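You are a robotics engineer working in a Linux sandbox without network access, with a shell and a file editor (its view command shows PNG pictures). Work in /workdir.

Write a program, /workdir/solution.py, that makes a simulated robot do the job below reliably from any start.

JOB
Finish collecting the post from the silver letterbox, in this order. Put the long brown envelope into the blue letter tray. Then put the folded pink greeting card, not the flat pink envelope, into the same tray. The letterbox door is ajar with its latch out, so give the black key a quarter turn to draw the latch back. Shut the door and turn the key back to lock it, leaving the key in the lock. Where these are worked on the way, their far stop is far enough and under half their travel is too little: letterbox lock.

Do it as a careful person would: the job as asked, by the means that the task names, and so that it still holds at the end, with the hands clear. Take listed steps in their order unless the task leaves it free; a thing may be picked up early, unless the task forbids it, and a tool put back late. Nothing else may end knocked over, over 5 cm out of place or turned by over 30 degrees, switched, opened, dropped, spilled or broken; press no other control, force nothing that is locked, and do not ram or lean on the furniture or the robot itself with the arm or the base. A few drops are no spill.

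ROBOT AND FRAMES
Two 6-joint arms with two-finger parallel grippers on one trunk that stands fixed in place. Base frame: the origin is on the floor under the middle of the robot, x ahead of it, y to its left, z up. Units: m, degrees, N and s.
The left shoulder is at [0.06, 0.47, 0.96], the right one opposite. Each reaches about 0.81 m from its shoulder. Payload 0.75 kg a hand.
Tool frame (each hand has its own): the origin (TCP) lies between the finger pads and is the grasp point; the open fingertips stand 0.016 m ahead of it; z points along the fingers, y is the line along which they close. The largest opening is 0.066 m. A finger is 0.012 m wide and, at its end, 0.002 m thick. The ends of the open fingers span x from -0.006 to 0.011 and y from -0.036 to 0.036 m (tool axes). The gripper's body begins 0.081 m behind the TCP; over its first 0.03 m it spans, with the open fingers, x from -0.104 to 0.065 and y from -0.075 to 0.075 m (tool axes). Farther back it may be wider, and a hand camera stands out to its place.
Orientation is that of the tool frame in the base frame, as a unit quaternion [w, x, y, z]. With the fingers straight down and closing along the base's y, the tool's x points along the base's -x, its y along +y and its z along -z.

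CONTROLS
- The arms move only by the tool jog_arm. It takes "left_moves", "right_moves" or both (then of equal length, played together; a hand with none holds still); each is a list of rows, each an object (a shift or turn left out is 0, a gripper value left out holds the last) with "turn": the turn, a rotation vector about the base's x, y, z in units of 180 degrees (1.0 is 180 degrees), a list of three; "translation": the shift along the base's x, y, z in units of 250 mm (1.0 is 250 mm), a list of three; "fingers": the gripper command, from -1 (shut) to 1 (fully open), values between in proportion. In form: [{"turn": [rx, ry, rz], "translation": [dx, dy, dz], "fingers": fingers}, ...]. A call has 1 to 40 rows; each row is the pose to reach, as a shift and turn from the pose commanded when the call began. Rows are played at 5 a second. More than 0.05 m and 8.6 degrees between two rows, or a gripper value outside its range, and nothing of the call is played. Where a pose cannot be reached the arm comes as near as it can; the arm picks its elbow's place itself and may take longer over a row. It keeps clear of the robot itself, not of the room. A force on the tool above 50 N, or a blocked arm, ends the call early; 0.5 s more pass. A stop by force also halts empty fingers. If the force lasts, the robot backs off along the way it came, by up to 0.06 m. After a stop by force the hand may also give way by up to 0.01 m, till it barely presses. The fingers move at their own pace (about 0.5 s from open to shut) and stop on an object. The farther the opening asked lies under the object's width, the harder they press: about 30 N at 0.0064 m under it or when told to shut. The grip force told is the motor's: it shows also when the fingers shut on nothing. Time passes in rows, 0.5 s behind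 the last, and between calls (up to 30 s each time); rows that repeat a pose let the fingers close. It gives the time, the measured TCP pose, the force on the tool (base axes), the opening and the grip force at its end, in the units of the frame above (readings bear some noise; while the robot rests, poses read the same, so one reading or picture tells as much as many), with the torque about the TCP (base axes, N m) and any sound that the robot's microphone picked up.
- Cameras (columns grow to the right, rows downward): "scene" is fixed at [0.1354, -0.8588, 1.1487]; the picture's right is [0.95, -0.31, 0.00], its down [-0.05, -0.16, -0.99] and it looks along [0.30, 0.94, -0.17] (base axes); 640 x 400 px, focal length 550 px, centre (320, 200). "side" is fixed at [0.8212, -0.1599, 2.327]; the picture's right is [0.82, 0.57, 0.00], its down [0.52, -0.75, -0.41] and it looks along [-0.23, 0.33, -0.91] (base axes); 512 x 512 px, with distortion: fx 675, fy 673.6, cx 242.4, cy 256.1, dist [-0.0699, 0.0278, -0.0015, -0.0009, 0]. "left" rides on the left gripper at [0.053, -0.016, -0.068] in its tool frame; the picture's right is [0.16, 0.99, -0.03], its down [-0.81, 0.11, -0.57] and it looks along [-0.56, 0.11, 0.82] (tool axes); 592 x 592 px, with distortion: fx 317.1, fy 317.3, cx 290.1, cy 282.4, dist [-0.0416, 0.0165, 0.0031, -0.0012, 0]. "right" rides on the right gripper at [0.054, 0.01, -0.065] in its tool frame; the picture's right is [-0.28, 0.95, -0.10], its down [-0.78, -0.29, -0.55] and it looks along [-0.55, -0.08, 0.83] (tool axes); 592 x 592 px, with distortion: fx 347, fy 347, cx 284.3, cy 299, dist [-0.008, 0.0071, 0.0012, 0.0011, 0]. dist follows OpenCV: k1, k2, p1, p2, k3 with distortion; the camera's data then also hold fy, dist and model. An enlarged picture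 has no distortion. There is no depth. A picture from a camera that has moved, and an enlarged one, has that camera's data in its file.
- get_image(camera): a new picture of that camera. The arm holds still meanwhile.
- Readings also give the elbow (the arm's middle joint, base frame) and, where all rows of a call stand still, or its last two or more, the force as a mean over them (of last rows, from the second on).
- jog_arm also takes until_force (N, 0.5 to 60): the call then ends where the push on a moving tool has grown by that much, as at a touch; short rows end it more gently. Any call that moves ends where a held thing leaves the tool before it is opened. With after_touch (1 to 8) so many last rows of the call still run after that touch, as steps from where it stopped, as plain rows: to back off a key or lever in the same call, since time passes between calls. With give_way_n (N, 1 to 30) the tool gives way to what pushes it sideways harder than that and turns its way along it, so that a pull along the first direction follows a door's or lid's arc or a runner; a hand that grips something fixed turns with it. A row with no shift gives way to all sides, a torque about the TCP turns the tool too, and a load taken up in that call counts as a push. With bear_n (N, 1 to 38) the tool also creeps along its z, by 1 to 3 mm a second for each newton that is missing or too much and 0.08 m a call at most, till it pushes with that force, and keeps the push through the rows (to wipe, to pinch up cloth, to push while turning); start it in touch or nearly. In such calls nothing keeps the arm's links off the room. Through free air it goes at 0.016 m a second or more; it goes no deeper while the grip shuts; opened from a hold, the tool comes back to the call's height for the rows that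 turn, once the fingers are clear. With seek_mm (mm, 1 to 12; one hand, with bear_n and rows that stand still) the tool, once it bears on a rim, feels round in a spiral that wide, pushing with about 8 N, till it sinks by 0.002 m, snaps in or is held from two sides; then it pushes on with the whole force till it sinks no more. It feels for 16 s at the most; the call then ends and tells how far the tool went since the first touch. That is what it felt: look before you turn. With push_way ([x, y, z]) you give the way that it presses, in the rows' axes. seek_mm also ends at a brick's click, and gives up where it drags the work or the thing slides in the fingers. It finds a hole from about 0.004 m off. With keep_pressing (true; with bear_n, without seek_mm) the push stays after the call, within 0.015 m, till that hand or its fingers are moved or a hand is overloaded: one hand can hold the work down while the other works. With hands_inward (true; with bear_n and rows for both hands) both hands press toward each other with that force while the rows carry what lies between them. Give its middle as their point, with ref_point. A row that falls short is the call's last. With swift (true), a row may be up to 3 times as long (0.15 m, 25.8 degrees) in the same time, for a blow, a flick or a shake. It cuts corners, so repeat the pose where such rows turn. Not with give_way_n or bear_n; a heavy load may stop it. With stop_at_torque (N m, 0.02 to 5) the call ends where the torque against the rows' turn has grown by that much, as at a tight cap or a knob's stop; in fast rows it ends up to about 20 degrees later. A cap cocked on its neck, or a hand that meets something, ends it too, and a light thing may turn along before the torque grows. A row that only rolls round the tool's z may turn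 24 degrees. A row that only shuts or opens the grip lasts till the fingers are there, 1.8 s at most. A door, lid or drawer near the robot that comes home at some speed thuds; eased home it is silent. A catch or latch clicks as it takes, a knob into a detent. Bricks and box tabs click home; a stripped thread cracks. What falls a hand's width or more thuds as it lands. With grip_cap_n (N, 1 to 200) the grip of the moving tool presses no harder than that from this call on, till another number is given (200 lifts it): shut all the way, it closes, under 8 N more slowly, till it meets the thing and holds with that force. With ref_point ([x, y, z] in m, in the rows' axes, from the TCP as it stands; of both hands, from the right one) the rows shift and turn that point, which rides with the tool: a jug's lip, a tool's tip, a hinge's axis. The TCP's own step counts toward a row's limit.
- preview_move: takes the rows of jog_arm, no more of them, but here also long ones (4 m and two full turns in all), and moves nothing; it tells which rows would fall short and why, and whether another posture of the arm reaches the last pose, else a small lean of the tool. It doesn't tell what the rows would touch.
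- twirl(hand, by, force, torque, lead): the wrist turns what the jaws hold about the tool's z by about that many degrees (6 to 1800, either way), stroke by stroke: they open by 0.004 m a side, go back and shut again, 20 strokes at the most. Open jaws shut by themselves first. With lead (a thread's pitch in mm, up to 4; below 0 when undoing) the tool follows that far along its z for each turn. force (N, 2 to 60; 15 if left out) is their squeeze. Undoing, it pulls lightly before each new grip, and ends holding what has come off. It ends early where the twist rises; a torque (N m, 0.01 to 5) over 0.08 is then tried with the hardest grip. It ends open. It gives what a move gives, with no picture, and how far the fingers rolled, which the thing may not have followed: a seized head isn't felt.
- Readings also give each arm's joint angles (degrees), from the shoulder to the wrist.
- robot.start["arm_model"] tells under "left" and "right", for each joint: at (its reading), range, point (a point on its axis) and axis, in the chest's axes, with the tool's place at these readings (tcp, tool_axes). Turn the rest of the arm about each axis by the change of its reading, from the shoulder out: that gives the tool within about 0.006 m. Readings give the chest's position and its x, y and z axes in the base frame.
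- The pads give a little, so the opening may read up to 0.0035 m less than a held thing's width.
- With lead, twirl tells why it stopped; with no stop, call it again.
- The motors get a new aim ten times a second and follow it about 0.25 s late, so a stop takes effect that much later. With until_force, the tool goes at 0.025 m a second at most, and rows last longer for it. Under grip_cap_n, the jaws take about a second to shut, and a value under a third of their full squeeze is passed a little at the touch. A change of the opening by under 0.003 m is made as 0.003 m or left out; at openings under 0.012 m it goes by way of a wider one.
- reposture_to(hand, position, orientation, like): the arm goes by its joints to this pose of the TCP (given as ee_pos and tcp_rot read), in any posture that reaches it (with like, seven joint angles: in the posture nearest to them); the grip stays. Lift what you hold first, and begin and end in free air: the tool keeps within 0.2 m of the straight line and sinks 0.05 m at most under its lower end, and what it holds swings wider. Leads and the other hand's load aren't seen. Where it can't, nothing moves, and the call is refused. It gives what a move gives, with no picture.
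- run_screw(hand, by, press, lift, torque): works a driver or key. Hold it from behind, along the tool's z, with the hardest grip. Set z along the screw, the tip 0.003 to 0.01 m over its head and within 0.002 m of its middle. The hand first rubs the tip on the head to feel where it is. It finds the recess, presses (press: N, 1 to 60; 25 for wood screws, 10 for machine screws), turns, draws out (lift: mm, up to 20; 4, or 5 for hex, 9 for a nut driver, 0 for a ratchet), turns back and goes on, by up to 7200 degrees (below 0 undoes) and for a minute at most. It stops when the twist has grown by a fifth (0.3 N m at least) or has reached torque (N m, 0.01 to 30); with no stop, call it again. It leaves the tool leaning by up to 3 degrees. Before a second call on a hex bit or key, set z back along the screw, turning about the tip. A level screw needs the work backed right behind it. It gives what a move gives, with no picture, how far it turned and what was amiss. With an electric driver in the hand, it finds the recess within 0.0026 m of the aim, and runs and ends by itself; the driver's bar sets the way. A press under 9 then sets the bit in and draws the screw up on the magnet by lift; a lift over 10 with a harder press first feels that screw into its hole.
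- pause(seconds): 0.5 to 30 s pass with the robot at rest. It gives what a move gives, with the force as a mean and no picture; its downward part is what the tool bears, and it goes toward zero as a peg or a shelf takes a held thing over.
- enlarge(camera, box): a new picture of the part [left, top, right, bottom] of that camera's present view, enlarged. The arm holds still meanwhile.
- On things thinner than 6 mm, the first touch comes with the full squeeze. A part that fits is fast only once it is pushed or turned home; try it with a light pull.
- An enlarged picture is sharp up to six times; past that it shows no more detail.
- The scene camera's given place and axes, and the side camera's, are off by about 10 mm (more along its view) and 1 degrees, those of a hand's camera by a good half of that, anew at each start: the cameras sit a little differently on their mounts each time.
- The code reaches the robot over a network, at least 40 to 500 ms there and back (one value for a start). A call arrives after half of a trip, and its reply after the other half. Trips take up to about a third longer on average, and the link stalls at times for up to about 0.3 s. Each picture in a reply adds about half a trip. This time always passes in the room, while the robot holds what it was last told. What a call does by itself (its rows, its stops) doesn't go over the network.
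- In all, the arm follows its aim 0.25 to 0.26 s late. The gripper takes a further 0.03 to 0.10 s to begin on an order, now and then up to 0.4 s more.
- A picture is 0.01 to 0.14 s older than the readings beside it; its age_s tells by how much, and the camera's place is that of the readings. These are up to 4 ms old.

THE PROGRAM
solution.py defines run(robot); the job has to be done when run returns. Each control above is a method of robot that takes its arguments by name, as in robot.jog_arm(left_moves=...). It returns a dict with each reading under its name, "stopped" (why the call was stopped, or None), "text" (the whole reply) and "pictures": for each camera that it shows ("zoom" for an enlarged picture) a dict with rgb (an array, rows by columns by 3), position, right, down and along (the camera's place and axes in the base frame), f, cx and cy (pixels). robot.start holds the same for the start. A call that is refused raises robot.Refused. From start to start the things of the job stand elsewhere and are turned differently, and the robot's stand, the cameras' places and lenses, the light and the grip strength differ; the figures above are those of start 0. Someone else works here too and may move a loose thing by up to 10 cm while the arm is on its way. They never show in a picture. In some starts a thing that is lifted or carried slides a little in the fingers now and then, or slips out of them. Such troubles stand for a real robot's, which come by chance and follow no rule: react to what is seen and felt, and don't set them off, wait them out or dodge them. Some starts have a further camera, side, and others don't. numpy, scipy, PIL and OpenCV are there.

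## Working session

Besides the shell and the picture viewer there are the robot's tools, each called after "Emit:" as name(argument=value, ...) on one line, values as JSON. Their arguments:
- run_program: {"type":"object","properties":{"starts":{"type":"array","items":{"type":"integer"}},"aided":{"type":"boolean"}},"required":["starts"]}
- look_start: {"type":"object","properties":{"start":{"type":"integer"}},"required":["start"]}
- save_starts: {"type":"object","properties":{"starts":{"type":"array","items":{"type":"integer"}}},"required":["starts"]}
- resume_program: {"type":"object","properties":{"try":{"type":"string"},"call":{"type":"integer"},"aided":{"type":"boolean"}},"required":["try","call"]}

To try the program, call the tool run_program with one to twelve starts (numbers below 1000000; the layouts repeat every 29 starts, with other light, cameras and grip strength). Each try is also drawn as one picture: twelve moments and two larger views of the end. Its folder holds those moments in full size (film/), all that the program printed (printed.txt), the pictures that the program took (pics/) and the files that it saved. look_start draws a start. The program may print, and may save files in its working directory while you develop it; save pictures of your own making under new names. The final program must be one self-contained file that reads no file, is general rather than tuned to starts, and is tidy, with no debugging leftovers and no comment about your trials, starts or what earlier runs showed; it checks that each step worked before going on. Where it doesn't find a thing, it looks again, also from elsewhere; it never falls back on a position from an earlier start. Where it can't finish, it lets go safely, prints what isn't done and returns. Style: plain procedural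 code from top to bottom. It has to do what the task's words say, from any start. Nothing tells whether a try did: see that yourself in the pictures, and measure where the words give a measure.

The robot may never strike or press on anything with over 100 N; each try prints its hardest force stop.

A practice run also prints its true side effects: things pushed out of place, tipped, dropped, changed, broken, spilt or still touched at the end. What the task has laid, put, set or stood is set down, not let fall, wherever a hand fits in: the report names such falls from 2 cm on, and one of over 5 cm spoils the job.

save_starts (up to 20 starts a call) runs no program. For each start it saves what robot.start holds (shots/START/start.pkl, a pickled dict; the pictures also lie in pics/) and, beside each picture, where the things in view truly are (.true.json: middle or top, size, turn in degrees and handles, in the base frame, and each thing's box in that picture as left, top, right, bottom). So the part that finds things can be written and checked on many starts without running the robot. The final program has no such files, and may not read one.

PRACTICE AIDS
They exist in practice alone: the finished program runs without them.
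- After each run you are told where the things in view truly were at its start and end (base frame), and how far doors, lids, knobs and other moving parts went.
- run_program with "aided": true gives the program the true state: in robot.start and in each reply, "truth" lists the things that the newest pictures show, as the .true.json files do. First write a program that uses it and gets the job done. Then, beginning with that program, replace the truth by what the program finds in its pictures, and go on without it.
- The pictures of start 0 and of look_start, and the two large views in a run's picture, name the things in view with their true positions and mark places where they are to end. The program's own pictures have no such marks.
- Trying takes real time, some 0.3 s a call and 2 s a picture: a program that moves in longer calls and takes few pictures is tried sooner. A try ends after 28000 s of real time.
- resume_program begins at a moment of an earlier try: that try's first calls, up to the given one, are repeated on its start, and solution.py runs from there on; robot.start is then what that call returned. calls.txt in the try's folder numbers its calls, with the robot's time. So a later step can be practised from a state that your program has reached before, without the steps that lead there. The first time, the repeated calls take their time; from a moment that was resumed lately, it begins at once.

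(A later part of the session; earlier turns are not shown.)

```bash
cd /workdir && wc -l src/*.py && cat src/p1_arm.py
```

```text
  288 src/p1_arm.py
  128 src/p2_shapes.py
  299 src/p3_see.py
  129 src/p4_things.py
  307 src/p5_plan.py
  251 src/p6_post.py
  205 src/p7_lock.py
   29 src/p9_run.py
 1636 total
"""Put the brown envelope and the pink card into the blue tray, then shut and lock the letterbox.

Poses are 4 x 4 matrices, lengths are metres and angles degrees.
"""
import itertools

import cv2
import numpy as np
from scipy.optimize import least_squares
from scipy.spatial.distance import cdist
from scipy.spatial.transform import Rotation

# ---------------------------------------------------------------- frames

X, Y, Z = 0, 1, 2


def turn(axis, degrees):
    """Rotation about a coordinate axis; an array of angles gives an array of poses."""
    angle = np.radians(degrees)
    pose = np.tile(np.eye(4), np.shape(angle) + (1, 1))
    i, j = (axis + 1) % 3, (axis + 2) % 3
    pose[..., i, i] = pose[..., j, j] = np.cos(angle)
    pose[..., j, i] = np.sin(angle)
    pose[..., i, j] = -pose[..., j, i]
    return pose


def shift(x=0.0, y=0.0, z=0.0):
    offset = np.stack(np.broadcast_arrays(x, y, z), axis=-1)
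    pose = np.tile(np.eye(4), offset.shape[:-1] + (1, 1))
    pose[..., :3, 3] = offset
    return pose


def nudge(six):
    """Pose from a shift and a rotation vector in radians."""
    pose = np.eye(4)
    pose[:3, :3] = cv2.Rodrigues(np.array(six[3:], float))[0]
    pose[:3, 3] = six[:3]
    return pose


def inverse(pose):
    return np.linalg.inv(pose)


def apply(pose, points):
    return np.asarray(points, float) @ pose[:3, :3].T + pose[:3, 3]


def heading(vector):
    return np.degrees(np.arctan2(vector[1], vector[0]))


def wrap(degrees, period=360):
    return (degrees + period / 2) % period - period / 2


def difference(start, end):
    """Shift and rotation vector, in base axes, that lead from one pose to another."""
    rotation = Rotation.from_matrix(end[:3, :3] @ start[:3, :3].T)
    return end[:3, 3] - start[:3, 3], rotation.as_rotvec(degrees=True)


def between(start, end, step=0.015):
    """Poses along the straight way from start (left out) to end."""
    move, spin = difference(start, end)
    count = int(max(np.linalg.norm(move) / step, np.linalg.norm(spin) / 6)) + 1
    poses = np.tile(start, (count, 1, 1))
    part = np.arange(1, count + 1)[:, None] / count
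    poses[:, :3, :3] = Rotation.from_rotvec(part * spin, degrees=True).as_matrix() @ start[:3, :3]
    poses[:, :3, 3] += part * move
    return poses


def pointing(yaw, pitch, roll):
    """Tool orientation: fingers heading yaw, dipped by pitch; at roll 0 the camera hangs below."""
    return turn(Z, yaw) @ turn(Y, 90 + np.asarray(pitch)) @ turn(Z, roll)


# ---------------------------------------------------------------- kinematics

HANDS = ("left", "right")
OTHER = {"left": "right", "right": "left"}
SHOULDER = {"left": np.array([0.06, 0.47, 0.96]), "right": np.array([0.06, -0.47, 0.96])}
JOINT_SIGN = {"left": np.array([-1, 1, 1, -1, 1, -1]), "right": np.ones(6)}
UPPER_ARM, FOREARM, WRIST_TO_TCP, ELBOW_OFFSET = 0.3059, 0.3, 0.1997, 11.23
JOINT_LOW = np.array([-170, -75, 22, -171, -102, -171])
JOINT_HIGH = np.array([170, 69, 165, 171, 123, 171])
FULL_OPENING = 0.066
PADS = np.array([0.0025, 0, 0.013])  # where the fingers pinch, in the tool frame


def link_poses(hand, joints):
    """Frames of upper arm (at the shoulder), forearm (at the elbow) and tool; z runs along each."""
    q = np.moveaxis(np.asarray(joints, float), -1, 0)
    upper = shift(*SHOULDER[hand]) @ turn(Z, q[0]) @ turn(Y, q[1] + ELBOW_OFFSET)
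    fore = upper @ shift(z=UPPER_ARM) @ turn(Y, q[2] - ELBOW_OFFSET)
    wrist = fore @ shift(z=FOREARM) @ turn(Z, q[3]) @ turn(Y, q[4]) @ turn(Z, q[5])
    return upper, fore, wrist @ shift(z=WRIST_TO_TCP)


def tool_pose(hand, joints):
    return link_poses(hand, joints)[2]


def joints_for(hand, poses, bend):
    """Joint angles for tool poses, with the wrist bent the way of bend (+1 or -1)."""
    wrist = poses[..., :3, 3] - WRIST_TO_TCP * poses[..., :3, 2] - SHOULDER[hand]
    x, y, z = np.moveaxis(wrist, -1, 0)
    cosine = (x * x + y * y + z * z - UPPER_ARM**2 - FOREARM**2) / (2 * UPPER_ARM * FOREARM)
    elbow = np.arccos(np.clip(cosine, -1, 0.985))
    lean = np.arctan2(np.hypot(x, y), z)
    lean = lean - np.arctan2(FOREARM * np.sin(elbow), UPPER_ARM + FOREARM * np.cos(elbow))
    waist, lean, elbow = np.degrees([np.arctan2(y, x), lean, elbow])
    m = turn(Y, -lean - elbow) @ turn(Z, -waist) @ poses
    angles = np.degrees([np.arctan2(bend * m[..., 1, 2], bend * m[..., 0, 2]),
                         bend * np.arccos(np.clip(m[..., 2, 2], -1, 1)),
                         np.arctan2(bend * m[..., 2, 1], -bend * m[..., 2, 0])])
    return np.stack([waist, lean - ELBOW_OFFSET, elbow + ELBOW_OFFSET, *angles], axis=-1)


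# ---------------------------------------------------------------- moving

# Each arm's true joint angles are those that it reads plus an offset, which the cameras measure.
arms = {hand: {"offset": np.zeros(6), "trim": np.zeros(6)} for hand in HANDS}


def set_offset(hand, offset):
    joints = arms[hand]["read"] + offset
    arms[hand].update(offset=offset, joints=joints, pose=tool_pose(hand, joints))


def take_readings(reply):
    for hand in HANDS:
        w, x, y, z = reply[hand + "_tcp_rot"]
        pose = shift(*reply[hand + "_ee_pos"])
        pose[:3, :3] = Rotation.from_quat([x, y, z, w]).as_matrix()
        joints = np.delete(reply[hand + "_joint angles"], 2) * JOINT_SIGN[hand]
        finer = joints_for(hand, pose, 1 if joints[4] > 0 else -1)
        arms[hand].update(opening=reply[hand + "_grip_width"],
                          read=finer if np.abs(finer - joints).max() < 0.7 else joints)
        set_offset(hand, arms[hand]["offset"])


def command_for(hand, joints, way):
    """The command that brings the soft joints to these angles, moving each the given way."""
    load = 0.4 + 4.0 * np.sin(np.radians(joints[1] + joints[2]))
    load += 6.6 * np.sin(np.radians(joints[1] + ELBOW_OFFSET))
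    sag = np.array([0, 0.17 + 0.159 * load, 0.3, 0, 0.17, 0])
    friction = np.array([0.14, 0.44 + 0.089 * abs(load), 0.42, 0.15, 0.27, 0.1])
    return joints - arms[hand]["offset"] - arms[hand]["trim"] - sag + way * friction


def reposture(robot, hand, command):
    """Go to a command by the joints. Returns whether the arm did."""
    pose = tool_pose(hand, command)
    x, y, z, w = Rotation.from_matrix(pose[:3, :3]).as_quat()
    try:
        reply = robot.reposture_to(hand=hand, position=pose[:3, 3].tolist(), orientation=[w, x, y, z],
                                   like=np.insert(command * JOINT_SIGN[hand], 2, 0).tolist())
    except robot.Refused:
        return False
    take_readings(reply)
    arms[hand]["aim"] = arms[hand]["read"] if reply["stopped"] else command
    return not reply["stopped"]


def reset_aim(robot, hand):
    """Command the pose that the arm rests in, so that later rows count from a known pose."""
    arms[hand]["aim"] = arms[hand]["read"]
    reposture(robot, hand, command_for(hand, arms[hand]["joints"], 0))


def subdivide(hand, start, end, step, angle):
    """Joint angles from start (left out) to end, so close that the tool moves by step and angle."""
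    probe = tool_pose(hand, np.linspace(start, end, 9))
    moves = np.linalg.norm(np.diff(probe[:, :3, 3], axis=0), axis=1)
    traces = np.einsum("nij,nij->n", probe[1:, :3, :3], probe[:-1, :3, :3])
    spins = np.degrees(np.arccos(np.clip((traces - 1) / 2, -1, 1)))
    count = max(8 * moves.max() / step, 8 * spins.max() / angle, np.abs(end - start).max() / angle)
    return list(np.linspace(start, end, int(count) + 2)[1:])


def play(robot, hand, commands, opening=None, **options):
    """Send joint commands as tool rows. Returns whether all of them were played."""
    arm = arms[hand]
    for first in range(0, len(commands), 40):
        chunk, rows = commands[first:first + 40], []
        for pose in tool_pose(hand, chunk):
            move, spin = difference(tool_pose(hand, arm["aim"]), pose)
            rows.append({"translation": (move / 0.25).tolist(), "turn": (spin / 180).tolist()})
            if opening is not None:
                rows[-1]["fingers"] = float(2 * opening / FULL_OPENING - 1)
        reply = robot.jog_arm(**{hand + "_moves": rows}, **options)
        take_readings(reply)
        arm.update(aim=chunk[-1], slipped="left the tool" in str(reply["stopped"]))
        if reply["stopped"] or np.abs(arm["read"] - arm["aim"]).max() > 12:
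            note("ASTRAY", arm["joints"], arm["aim"])
            reset_aim(robot, hand)
            return False
    return True


def with_wrist_flips(start, path):
    """Add corners so that the other joints rest while the wrist bends through straight."""
    corners = [start]
    for corner in path:
        last = corners[-1]
        if last[4] * corner[4] < 0:
            straight = last + (corner - last) * last[4] / (last[4] - corner[4])
            corners += [straight + [0, 0, 0, 0, np.clip(end[4], -18, 18), 0] for end in (last, corner)]
        corners.append(corner)
    return corners[1:]


def follow(robot, hand, path, step=0.035, opening=None):
    """Move through joint angles. Returns whether the move ran to its end."""
    arm = arms[hand]
    previous = resting = arm["joints"]
    commands, way = [arm["aim"]], np.zeros(6)
    for corner in with_wrist_flips(previous, path):
        for previous in subdivide(hand, previous, corner, step, min(7.5, 3 + 200 * step)):
            moving = np.abs(previous - resting) > 0.1
            way = np.where(moving, np.sign(previous - resting), way)
            resting = np.where(moving, previous, resting)
            commands += subdivide(hand, commands[-1], command_for(hand, previous, way), 0.048, 8.3)
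    return play(robot, hand, commands[1:], opening)


def straight_path(hand, joints, poses, step=0.015):
    """Joint angles that lead the tool from a posture straight through the poses."""
    way = [tool_pose(hand, joints)]
    for pose in np.reshape(poses, (-1, 4, 4)):
        way.extend(between(way[-1], pose, step))
    path = joints_for(hand, np.array(way[1:]), np.sign(joints[4]))
    return np.unwrap(np.vstack([joints, path]), period=360, axis=0)[1:]


def glide(robot, hand, poses, step=0.015, opening=None):
    path = straight_path(hand, arms[hand]["joints"], poses, step)
    return follow(robot, hand, np.clip(path, JOINT_LOW - 2, JOINT_HIGH + 1), 1.2 * step, opening)


def aimed_by_wrist(hand, pose):
    """The pose nearest to the given one at the pads that leaves shoulder and elbow at rest."""
    wrist = apply(arms[hand]["pose"], [0, 0, -WRIST_TO_TCP])
    arm = pose[:3, :3] @ (PADS + [0, 0, WRIST_TO_TCP])
    wanted = apply(pose, PADS) - wrist
    aimed = nudge([*wrist, *np.cross(arm, wanted) / (arm @ wanted)])
    aimed[:3, :3] = aimed[:3, :3] @ pose[:3, :3]
    return aimed @ shift(z=WRIST_TO_TCP)


def pads_miss(hand, pose):
    """How far the pads lie beside and short of their place in the given pose."""
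    miss = apply(inverse(arms[hand]["pose"]) @ pose, PADS) - PADS
    return np.hypot(*miss[:2]), miss[2]


def settle(robot, hand, pose, tolerance=0.002):
    """Go to a pose in free air and correct until the readings agree with it."""
    arm = arms[hand]
    for _ in range(8):
        beside, short = pads_miss(hand, pose)
        turned = np.linalg.norm(difference(arm["pose"], pose)[1])
        note("~%.0f/%.0f" % (beside * 1000, short * 1000))
        if beside > 0.008 or abs(short) > 1.5 * tolerance or turned > 4:
            goal = straight_path(hand, arm["joints"], pose)[-1]
            if not glide(robot, hand, pose):
                return False
            arm["trim"] = np.clip(arm["trim"] + 0.3 * np.clip(arm["joints"] - goal, -1, 1), -1.5, 1.5)
        elif beside > tolerance:
            glide(robot, hand, aimed_by_wrist(hand, pose))
        else:
            break
    return np.hypot(*pads_miss(hand, pose)) < 0.005


def set_opening(robot, hand, opening, squeeze=200):
    return play(robot, hand, [command_for(hand, arms[hand]["joints"], 0)] * 3, opening, grip_cap_n=squeeze)


def let_go(robot, hand, opening):
    """Ease the grip before opening it, so that what it held isn't flicked away."""
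    set_opening(robot, hand, 0.0, squeeze=2)
    set_opening(robot, hand, opening)
```

```bash
cd /workdir && cat src/p2_shapes.py src/p3_see.py
```

```text
# ---------------------------------------------------------------- shapes
# Sizes are nominal; the cameras measure the factor scene["scale"] that they are multiplied by.

STAND_TOP = np.array(list(itertools.product(np.linspace(-0.25, 0.2, 16), np.linspace(-0.62, 0.62, 40), [0.82])))
ARM_FEET = [place + apply(shift(z=z), radius * turn(Z, range(0, 360, 30))[:, :3, 0])
            for place in SHOULDER.values() for z, radius in ((-0.11, 0.09), (-0.05, 0.075), (0.02, 0.06))]
BOX_HALF = np.array([0.048, 0.103, 0.14])  # x runs into the box, y towards the hinge
BOX_HINGE = np.array([-0.0428, 0.0823, -0.003])  # from the box's middle, level with the lock
BOX_UNDER_ENVELOPE, AJAR = np.array([-0.0095, -0.028, -0.14]), 25  # first guesses for the search
ENVELOPE_LENGTH, ENVELOPE_WIDTH = 0.22, 0.115
TRAY_LENGTH, TRAY_WIDTH, TRAY_HEIGHT = 0.3255, 0.2395, 0.06
CARD_HEIGHT, CARD_WIDTH, CARD_SPREAD = 0.1415, 0.1015, 15.5

# The door's frame has its origin where the lock's axis meets the panel; x runs into the box.
DOOR_HINGE = np.array([0.002, 0.1388, 0.0])
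DOOR_EXTENT = np.array([[-0.006, -0.031, -0.121], [0.008, 0.141, 0.127]])
KEY_BOW, BOW_RADIUS, BOW_THICKNESS = np.array([-0.015, 0.0, 0.0]), 0.0112, 0.005
PUSH_SPOT = np.array([-0.004, 0.0, 0.04])

# The picture on the door, by how much blue light its inks take: leaves, lettering and a bouquet.
PRINT_CELL, PRINT_LEFT, PRINT_TOP, PRINT_SHADES = 0.003, 0.126, 0.0945, " .:-=+*#%@"
DOOR_PRINT = """
|+++*+#+*.                            .:-++==+|
|++++++=*                             :*+=+===|
|=++==+:=.                            ::==*+=+|
|=+=+==:--                            =---=-==|
|-==+-::                                .:.=--|
|:.:=. =                                +  :-=|
|=:-.  .                                :  -: |
|=  -                                      .- |
|   :  .                                   -  |
|      ....                                   |
|      :..                                    |
|                                             |
|                                             |
|                                             |
|                                             |
|                                             |
|        .     .     -   := .=    .* .=- .    |
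|        +.    :*.:#::   =+  %:-  -*+=#+==    |
|      .:=*    .* -%-:   #:::::-. =.#:::#     |
|      :#.-    == -*=*  .@:.::--   ++.-:=:    |
|     --#   +  -*:++=*= :%:.::--  :%*=%:++    |
|     *-#  .=+ -* :..:   #:.:.::  :@#-%-++    |
|    =*:#  +-* -#-#.:%   #:++ =*  =#+%@-*+    |
|    ...%--%:  -#.%.:%   #:++.=*  .+= #:++    |
|       =**=    . =..:   = :: :.   -: =.-:    |
|                                             |
|                          ::                 |
|                          --.                |
|                     ...::--    .            |
|                   .:--=+-==: ...            |
|                 -=--=+**+++=--:             |
|              .  :===-=*#++*+=-.: :.         |
|              .::-=*+**=**+++*+=:--:         |
|              ::=-++=##+=+++*#*=-=:          |
|              .:=-=++#**-*#**#*+--           |
|             ::-=*##+**++*+**+++=-           |
|             .--=#%#*=+*+*+**#***:           |
|             .=:*#%*-  +-:=-==+++=.          |
|            ..+=*##=: .-:+-:=++==-           |
|            :-=-++*=:.-. =*+-*=++-.          |
|           :-===++=+=== .-+-=##++-:.         |
|            :.-+*++**#*--*+-=*#+-.:.         |
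|             :.:=+===%#*###++**=-            |
|             :   +==+%+=*%##-=-.             |
|                 :.:-#*=+**+-.               |
|                      *%=+-:-.               |
|                      .+    -.               |
|                     ..:   .-.               |
|                       .                     |
|                     .-*:                    |
|                    -=#*++.                  |
|                   .-+**===                  |
|                    -=*+=-=                  |
|                   .-:+=---                  |
|                   ..:=-...                  |
|                      .                      |
"""


def box_corners(low, high):
    return np.array(list(itertools.product(*zip(low, high))))


def wall(start, end, height):
    return np.array([[*start, 0], [*end, 0], [*end, height], [*start, height]])


def tray_parts():
    """Floor and walls; the side towards +x is low between two corner stubs."""
    x, y = TRAY_LENGTH / 2, TRAY_WIDTH / 2
    rim = [(x, y - 0.025), (x, y), (-x, y), (-x, -y), (x, -y), (x, 0.025 - y)]
    walls = [wall(a, b, TRAY_HEIGHT) for a, b in zip(rim, rim[1:])]
    return walls + [box_corners((-x, -y, 0), (x, y, 0.007))]


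def card_parts():
    """Two leaves standing on their lower edges; they open towards +x."""
    x, y = CARD_WIDTH * turn(Z, CARD_SPREAD)[:2, 0]
    return [wall((-x / 2, 0), (x / 2, side * y), CARD_HEIGHT) for side in (-1, 1)]


def rectangle(x, y):
    return np.array([(-1, -1, 0), (1, -1, 0), (1, 1, 0), (-1, 1, 0)]) * [x, y, 0] / 2


def fallen_card_parts():
    """One leaf lying flat and the other rising over it; they open towards +x."""
    leaf = rectangle(CARD_WIDTH, CARD_HEIGHT)
    return [leaf, apply(shift(-CARD_WIDTH / 2) @ turn(Y, -2 * CARD_SPREAD) @ shift(CARD_WIDTH / 2), leaf)]


def finger_parts(opening, whole=False):
    """The fingers' tips, or the whole fingers, in the tool frame."""
    points = [(-2.6, 0, 16), (7.3, 0, 16), (-2.6, 1.5, 16), (7.3, 1.5, 16),
              (-14.7, 3.2, -20), (12, 3.2, -20), (-12, 16.6, -20), (14.8, 16.6, -20)]
    if whole:
        points += [(-32, 4, -70), (-32, 36, -70), (22, 4, -55), (22, 34, -50)]
    points = np.array(points) / 1000 + [0, opening / 2, 0]
    return [points, points * [1, -1, 1]]


# Each shape is a list of convex parts, given by their corners.
SHAPES = {"envelope": [rectangle(ENVELOPE_WIDTH, ENVELOPE_LENGTH)], "tray": tray_parts(),
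          "card": card_parts(), "fallen card": fallen_card_parts()}
LEVELS = {"envelope": 2 * BOX_HALF[2], "door": BOX_HALF[2] + BOX_HINGE[2]}  # the others stand on the desk

# ---------------------------------------------------------------- what is believed
# One vector holds all unknowns, with a covariance; every good sighting improves it.

JOINT_DOUBT = (0.7, 0.7, 0.7, 2.2, 1.8, 2.4)  # offsets of an arm's joints
CAMERA_DOUBT = (0.01, 0.01, 0.015, 0.014, 0.014, 0.014)  # error of a fixed camera's pose
PLACE_DOUBT = (0.1, 0.1, 0.002, 30)  # a thing's x, y, nominal height over the desk, and heading
DOUBTS = {"room": (0.06, 0.06), "left": JOINT_DOUBT, "right": JOINT_DOUBT,
          "scene": CAMERA_DOUBT, "side": CAMERA_DOUBT, **dict.fromkeys([*SHAPES, "door"], PLACE_DOUBT)}
SLOT = {name: slice(end - len(DOUBTS[name]), end)
        for name, end in zip(DOUBTS, itertools.accumulate(map(len, DOUBTS.values())))}

belief = {"covariance": np.diag(np.concatenate(list(DOUBTS.values())) ** 2)}
belief["mean"] = np.pad([1.03, 0.71], (0, len(belief["covariance"]) - 2))  # scale and desk height first
scene = {}  # the scale, the desk's height and the poses of the things, as they are believed to be
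mounts = {}  # each hand camera's pose in its tool frame


def place_of(name, values):
    scale, desk = values[SLOT["room"]]
    x, y, level, yaw = values[SLOT[name]]
    return shift(x, y, desk + scale * level) @ turn(Z, yaw)


def believe(values):
    belief["mean"] = values
    scene["scale"], scene["desk"] = values[SLOT["room"]]
    scene.update({name: place_of(name, values) for name in scene if name in SLOT})
    for hand in HANDS:
        set_offset(hand, values[SLOT[hand]])


def suppose(name, pose):
    """Forget where a thing was: it is now somewhere near pose."""
    slot, values, covariance = SLOT[name], belief["mean"].copy(), belief["covariance"]
    values[slot] = *pose[:2, 3], LEVELS.get(name, 0), heading(pose[:, 0])
    covariance[slot, :] = covariance[:, slot] = 0
    covariance[slot, slot] = np.diag(PLACE_DOUBT) ** 2
    scene[name] = pose
    believe(values)


def learn(sighting):
    """Improve the belief by a sighting. Returns False, and keeps it, if the two disagree."""
    view, name, match = sighting["view"], sighting["name"], sighting["match"]
    distance = np.linalg.norm(sighting["pose"][:3, 3] - view["pose"][:3, 3])
    blur = np.hypot(0.3, 0.001 * view["lens"][0, 0] / distance)
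    weights = 1 / np.hypot(5.5 * blur, 3 * edge_misses(view, sighting["pose"], match) ** 2)
    root = np.linalg.cholesky(belief["covariance"])
    wobble = np.repeat([0.002, 0.006], 3) * (1 if view["camera"] in HANDS else 0.2)

    def misses(steps):
        values = belief["mean"] + root @ steps[6:]
        moved = dict(view, pose=camera_pose(view, values) @ nudge(steps[:6] * wobble))
        resize = np.diag([values[0] / scene["scale"]] * 3 + [1])
        return np.r_[steps, weights * edge_misses(moved, place_of(name, values) @ resize, match)]

    fit = least_squares(misses, np.zeros(len(root) + 6), method="lm", max_nfev=600)
    note("chi%.0f" % (2 * fit.cost))
    if 2 * fit.cost > 35:
        return False
    belief["covariance"] = root @ inverse(fit.jac.T @ fit.jac)[6:, 6:] @ root.T
    believe(belief["mean"] + root @ fit.x[6:])
    return True


# ---------------------------------------------------------------- pictures

def make_view(picture, camera):
    """An undistorted picture with its camera's data."""
    rgb = np.ascontiguousarray(picture["rgb"], np.uint8)
    lens = np.array([[picture["f"], 0, picture["cx"]],
                     [0, picture.get("fy", picture["f"]), picture["cy"]], [0, 0, 1]])
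    bend = np.array(picture.get("dist", np.zeros(5)), float)
    maps = cv2.initUndistortRectifyMap(lens, bend, None, lens, rgb.shape[1::-1], cv2.CV_32FC1)
    given = shift(*picture["position"])
    axes = np.transpose([picture["right"], picture["down"], picture["along"]])
    given[:3, :3] = Rotation.from_matrix(axes).as_matrix()
    view = {"camera": camera, "lens": lens, "given": given,
            "rgb": cv2.remap(rgb, *maps, cv2.INTER_LINEAR, borderMode=cv2.BORDER_REPLICATE),
            "border": cv2.remap(np.ones(rgb.shape[:2], np.uint8), *maps, cv2.INTER_NEAREST) == 0}
    view["smooth"] = cv2.GaussianBlur(view["rgb"].astype(np.float32), (0, 0), 0.9)
    if camera in HANDS:
        view.update(read=arms[camera]["read"], opening=arms[camera]["opening"])
        mounts.setdefault(camera, inverse(tool_pose(camera, view["read"])) @ given)
    place_view(view)
    return view


def camera_pose(view, values):
    camera = view["camera"]
    if camera in HANDS:
        return tool_pose(camera, view["read"] + values[SLOT[camera]]) @ mounts[camera]
    return view["given"] @ nudge(values[SLOT[camera]])


def place_view(view):
    """Put a view where its camera is believed to have been; blank out the robot's fingers and stand."""
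    view["pose"] = camera_pose(view, belief["mean"])
    view["screened"] = view["border"].copy()
    if view["camera"] in HANDS:
        view["tool"] = view["pose"] @ inverse(mounts[view["camera"]])
        view["screened"] |= grow(silhouette(view, view["tool"], finger_parts(view["opening"], whole=True)), 4)
    view["blind"] = view["screened"] | silhouette(view, np.eye(4), [STAND_TOP, *ARM_FEET])


def take_view(robot, camera):
    return make_view(robot.get_image(camera=camera)["pictures"][camera], camera)


def project(view, points):
    seen = (points - view["pose"][:3, 3]) @ view["pose"][:3, :3]
    lens = view["lens"]
    return seen[..., :2] / np.maximum(seen[..., 2:], 0.004) * lens[[0, 1], [0, 1]] + lens[:2, 2]


def rays(view, pixels):
    pixels = np.atleast_2d(pixels)
    return np.c_[pixels, np.ones(len(pixels))] @ inverse(view["lens"]).T @ view["pose"][:3, :3].T


def sample(image, pixels, outside=0.0):
    """Image values at a two-dimensional array of pixel positions."""
    return cv2.remap(image.astype(np.float32, copy=False), np.clip(pixels, -9, 9999).astype(np.float32),
                     None, cv2.INTER_LINEAR, borderValue=outside)


def grow(mask, pixels):
    disc = cv2.getStructuringElement(cv2.MORPH_ELLIPSE, (2 * pixels + 1,) * 2)
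    return cv2.dilate(mask.astype(np.uint8), disc) > 0


def silhouette(view, pose, parts):
    mask = np.zeros(view["rgb"].shape[:2], np.uint8)
    for part in parts:
        ahead = apply(inverse(view["pose"]) @ pose, part)[:, 2] > -0.02
        if ahead.any():
            pixels = np.clip(project(view, apply(pose, part[ahead])), -20000, 20000)
            cv2.fillPoly(mask, [cv2.convexHull(np.round(pixels).astype(np.int32))], 1)
    return mask > 0


def outline(view, pose, parts, spacing):
    """Points of a shape that lie on its outline in the view, with the outward normals there."""
    points, normals, hulls = [], [], []
    for part in parts:
        pixels = project(view, apply(pose, part))
        hull = cv2.convexHull(pixels.astype(np.float32), returnPoints=False).ravel()
        after = np.roll(hull, -1)
        edges = pixels[after] - pixels[hull]
        lengths = np.hypot(*edges.T) + 1e-9
        outward = edges[:, ::-1] * [1, -1] / lengths[:, None]
        hulls.append((outward, (outward * pixels[hull]).sum(axis=1)))
        counts = np.clip(lengths / spacing, 1, 150).astype(int)
        edge = np.repeat(range(len(hull)), counts)
        along = np.concatenate([(np.arange(count) + 0.5) / count for count in counts])[:, None]
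        points.append(part[hull[edge]] * (1 - along) + part[after[edge]] * along)
        normals.append(outward[edge])
    points, normals = np.vstack(points), np.vstack(normals)
    beside = project(view, apply(pose, points)) + normals
    free = np.all([(beside @ outward.T > limits).any(axis=1) for outward, limits in hulls], axis=0)
    return points[free], normals[free]


def edge_misses(view, pose, match):
    """Pixels by which matched points miss their edges."""
    points, pixels, normals = match
    return ((project(view, apply(pose, points)) - pixels) * normals).sum(axis=1)


def soften(misses, knee=1.0):
    """Residuals whose squares grow only slowly for outliers."""
    return np.sign(misses) * knee * np.sqrt(np.log1p((misses / knee) ** 2))


def fit_pose(view, match, pose, knee, noise, prior=None, steps=5):
    """Pose that best explains a match, for a thing that stands about upright.

    prior, if given, is the expected place and how far off its coordinates may be.
    """
    points, pixels, normals = match
    for _ in range(steps):
        placed = apply(pose, points)
        misses = edge_misses(view, pose, match)
        moved = project(view, placed + 1e-5 * np.eye(3)[:, None])
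        slopes = (((moved - pixels) * normals).sum(axis=2) - misses).T / 1e-5
        weights = 1 / np.sqrt(1 + (misses / knee) ** 2) / noise
        rows = [np.c_[slopes, np.cross(placed - pose[:3, 3], slopes), misses] * weights[:, None],
                np.eye(6, 7) / np.array([[0.1], [0.1], [0.1], [0.5], [0.5], [0.5]]),
                np.array([[0, 0, 0, 0, 1, 0, pose[0, 2]], [0, 0, 0, -1, 0, 0, pose[1, 2]]]) / 0.04]
        if prior:
            rows.append(np.c_[np.eye(3, 6), pose[:3, 3] - prior[0]] / np.reshape(prior[1], (-1, 1)))
        rows = np.vstack(rows)
        change = -np.linalg.lstsq(rows[:, :6], rows[:, 6], rcond=None)[0]
        pose = shift(*pose[:3, 3]) @ nudge(change) @ shift(*-pose[:3, 3]) @ pose
    return pose


def calibrate_mount(views):
    """Find a hand camera's true place from the outline of its open fingers."""
    view = dict(views[0], pose=np.eye(4))
    given = inverse(tool_pose(view["camera"], view["read"])) @ view["given"]
    light = np.mean([np.log(v["smooth"].max(axis=2) + 15) for v in views], axis=0)
    tips = finger_parts(view["opening"])
    spread = np.array([0.005] * 3 + [0.008] * 3)

    def fingers_at(error):
        return inverse(given @ nudge(error * spread))

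    def refine(error):
        for reach in (24, 12, 6, 3, 1.5):
            points, normals = outline(view, fingers_at(error), tips, spacing=5)
            points, normals = points[points[:, 2] > -0.015], normals[points[:, 2] > -0.015]
            across = normals[:, None]
            line = project(view, apply(fingers_at(error), points))[:, None]
            line = line + np.arange(-reach, reach + 0.1, 0.25)[:, None] * across
            rise = sample(light, line + across) - sample(light, line - across)
            match = points, line[range(len(line)), rise.argmax(axis=1)], normals
            weight = np.clip(rise.max(axis=1) / 0.15, 0, 1)
            error = least_squares(lambda e: np.r_[
                weight * soften(edge_misses(view, fingers_at(e), match), reach / 3), 0.7 * e], error).x
        return weight.mean(), error

    seeds = [(0, 0, 0)] + list(itertools.product((-1.5, 1.5), repeat=3))
    quality, error = max((refine(np.r_[seed, 0, 0, 0.0]) for seed in seeds), key=lambda fit: fit[0])
    mounts[view["camera"]] = given @ nudge(error * spread)
    note("mount", round(quality, 2))


# ---------------------------------------------------------------- the door

def print_template():
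    rows = [[PRINT_SHADES.index(cell) for cell in row[1:-1]] for row in DOOR_PRINT.strip().split("\n")]
    return cv2.resize(np.float32(rows) / 12.5, None, fx=2, fy=2, interpolation=cv2.INTER_CUBIC)


def print_points(cells):
    """Door-frame points of template pixels (column, row)."""
    across, down = np.moveaxis((cells + 0.5) * PRINT_CELL / 2, -1, 0)
    return scene["scale"] * np.stack([0 * across, PRINT_LEFT - across, PRINT_TOP - down], axis=-1)


def flatten_door(view, door, size, margin):
    """The door's ink as seen from straight ahead, and where it can be seen."""
    width, height = size[1] + 2 * margin, size[0] + 2 * margin
    cells = np.stack(np.meshgrid(np.arange(3 * width), np.arange(3 * height)), axis=-1)
    pixels = project(view, apply(door, print_points((cells - 1) / 3 - margin)))
    key = scene["scale"] * box_corners((-0.027, -0.013, -0.012), (0, 0.013, 0.012))
    hidden = view["blind"] | silhouette(view, door, [key])
    blue = cv2.resize(sample(view["rgb"][..., 2], pixels), (width, height), interpolation=cv2.INTER_AREA)
    seen = cv2.resize(sample(hidden, pixels, 1.0), (width, height), interpolation=cv2.INTER_AREA) == 0
    white = cv2.morphologyEx(cv2.blur(blue, (3, 3)) * seen, cv2.MORPH_DILATE, np.ones((37, 37)))
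    white = cv2.GaussianBlur(white * seen, (0, 0), 8) / (cv2.GaussianBlur(np.float32(seen), (0, 0), 8) + 1e-6)
    return np.float32(np.clip(1 - blue / (white + 1), 0, 1) * seen), seen


def match_door(view, door, margin):
    """Match the door's print near a guessed pose. Returns the match and its correlation."""
    template = print_template()
    ink, seen = flatten_door(view, door, template.shape, margin)
    weight = np.float32(seen)

    def detail(image, weight, fine):
        near, wide = (cv2.GaussianBlur(image * weight, (0, 0), size)
                      / (cv2.GaussianBlur(weight, (0, 0), size) + 1e-3) for size in (fine, 9))
        return (near - wide) * weight

    blur = 2.0 if margin > 20 else 1.0
    wanted, found = detail(template, np.ones_like(template), 0.8 * blur), detail(ink, weight, blur)
    corner = cv2.minMaxLoc(cv2.matchTemplate(found, wanted, cv2.TM_CCORR))[3]
    warp = np.float32([[1, 0, corner[0]], [0, 1, corner[1]], [0, 0, 1]])
    try:
        if margin > 20:
            quality, warp[:2] = cv2.findTransformECC(wanted, found, warp[:2].copy(), cv2.MOTION_AFFINE,
                                                     (3, 40, 1e-4), np.uint8(seen), 1)
        else:
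            quality, warp = cv2.findTransformECC(wanted, found, warp, cv2.MOTION_HOMOGRAPHY,
                                                 (3, 60, 1e-5), np.uint8(seen), 1)
    except cv2.error:
        return None, 0.0
    cells = 6.0 * np.argwhere(cv2.blur(template, (5, 5))[::6, ::6] > 0.12)[:, ::-1]
    moved = cv2.perspectiveTransform(cells[None], warp)
    visible = sample(seen, moved)[0] > 0.9
    if visible.sum() < 25:
        return None, 0.0
    pixels = project(view, apply(door, print_points(moved[0, visible] - margin)))
    points = print_points(cells[visible])
    return (points.repeat(2, axis=0), pixels.repeat(2, axis=0), np.tile(np.eye(2), (len(points), 1))), quality


def find_door(view, door):
    """The door's pose, its match and the quality of that match, starting from a guess."""
    for margin in (40, 22, 4, 4):
        match, quality = match_door(view, door, margin)
        if match is None:
            break
        door = fit_pose(view, match, door, knee=50.0, noise=6.0 if margin > 20 else 1.5)
    return door, match, quality
```

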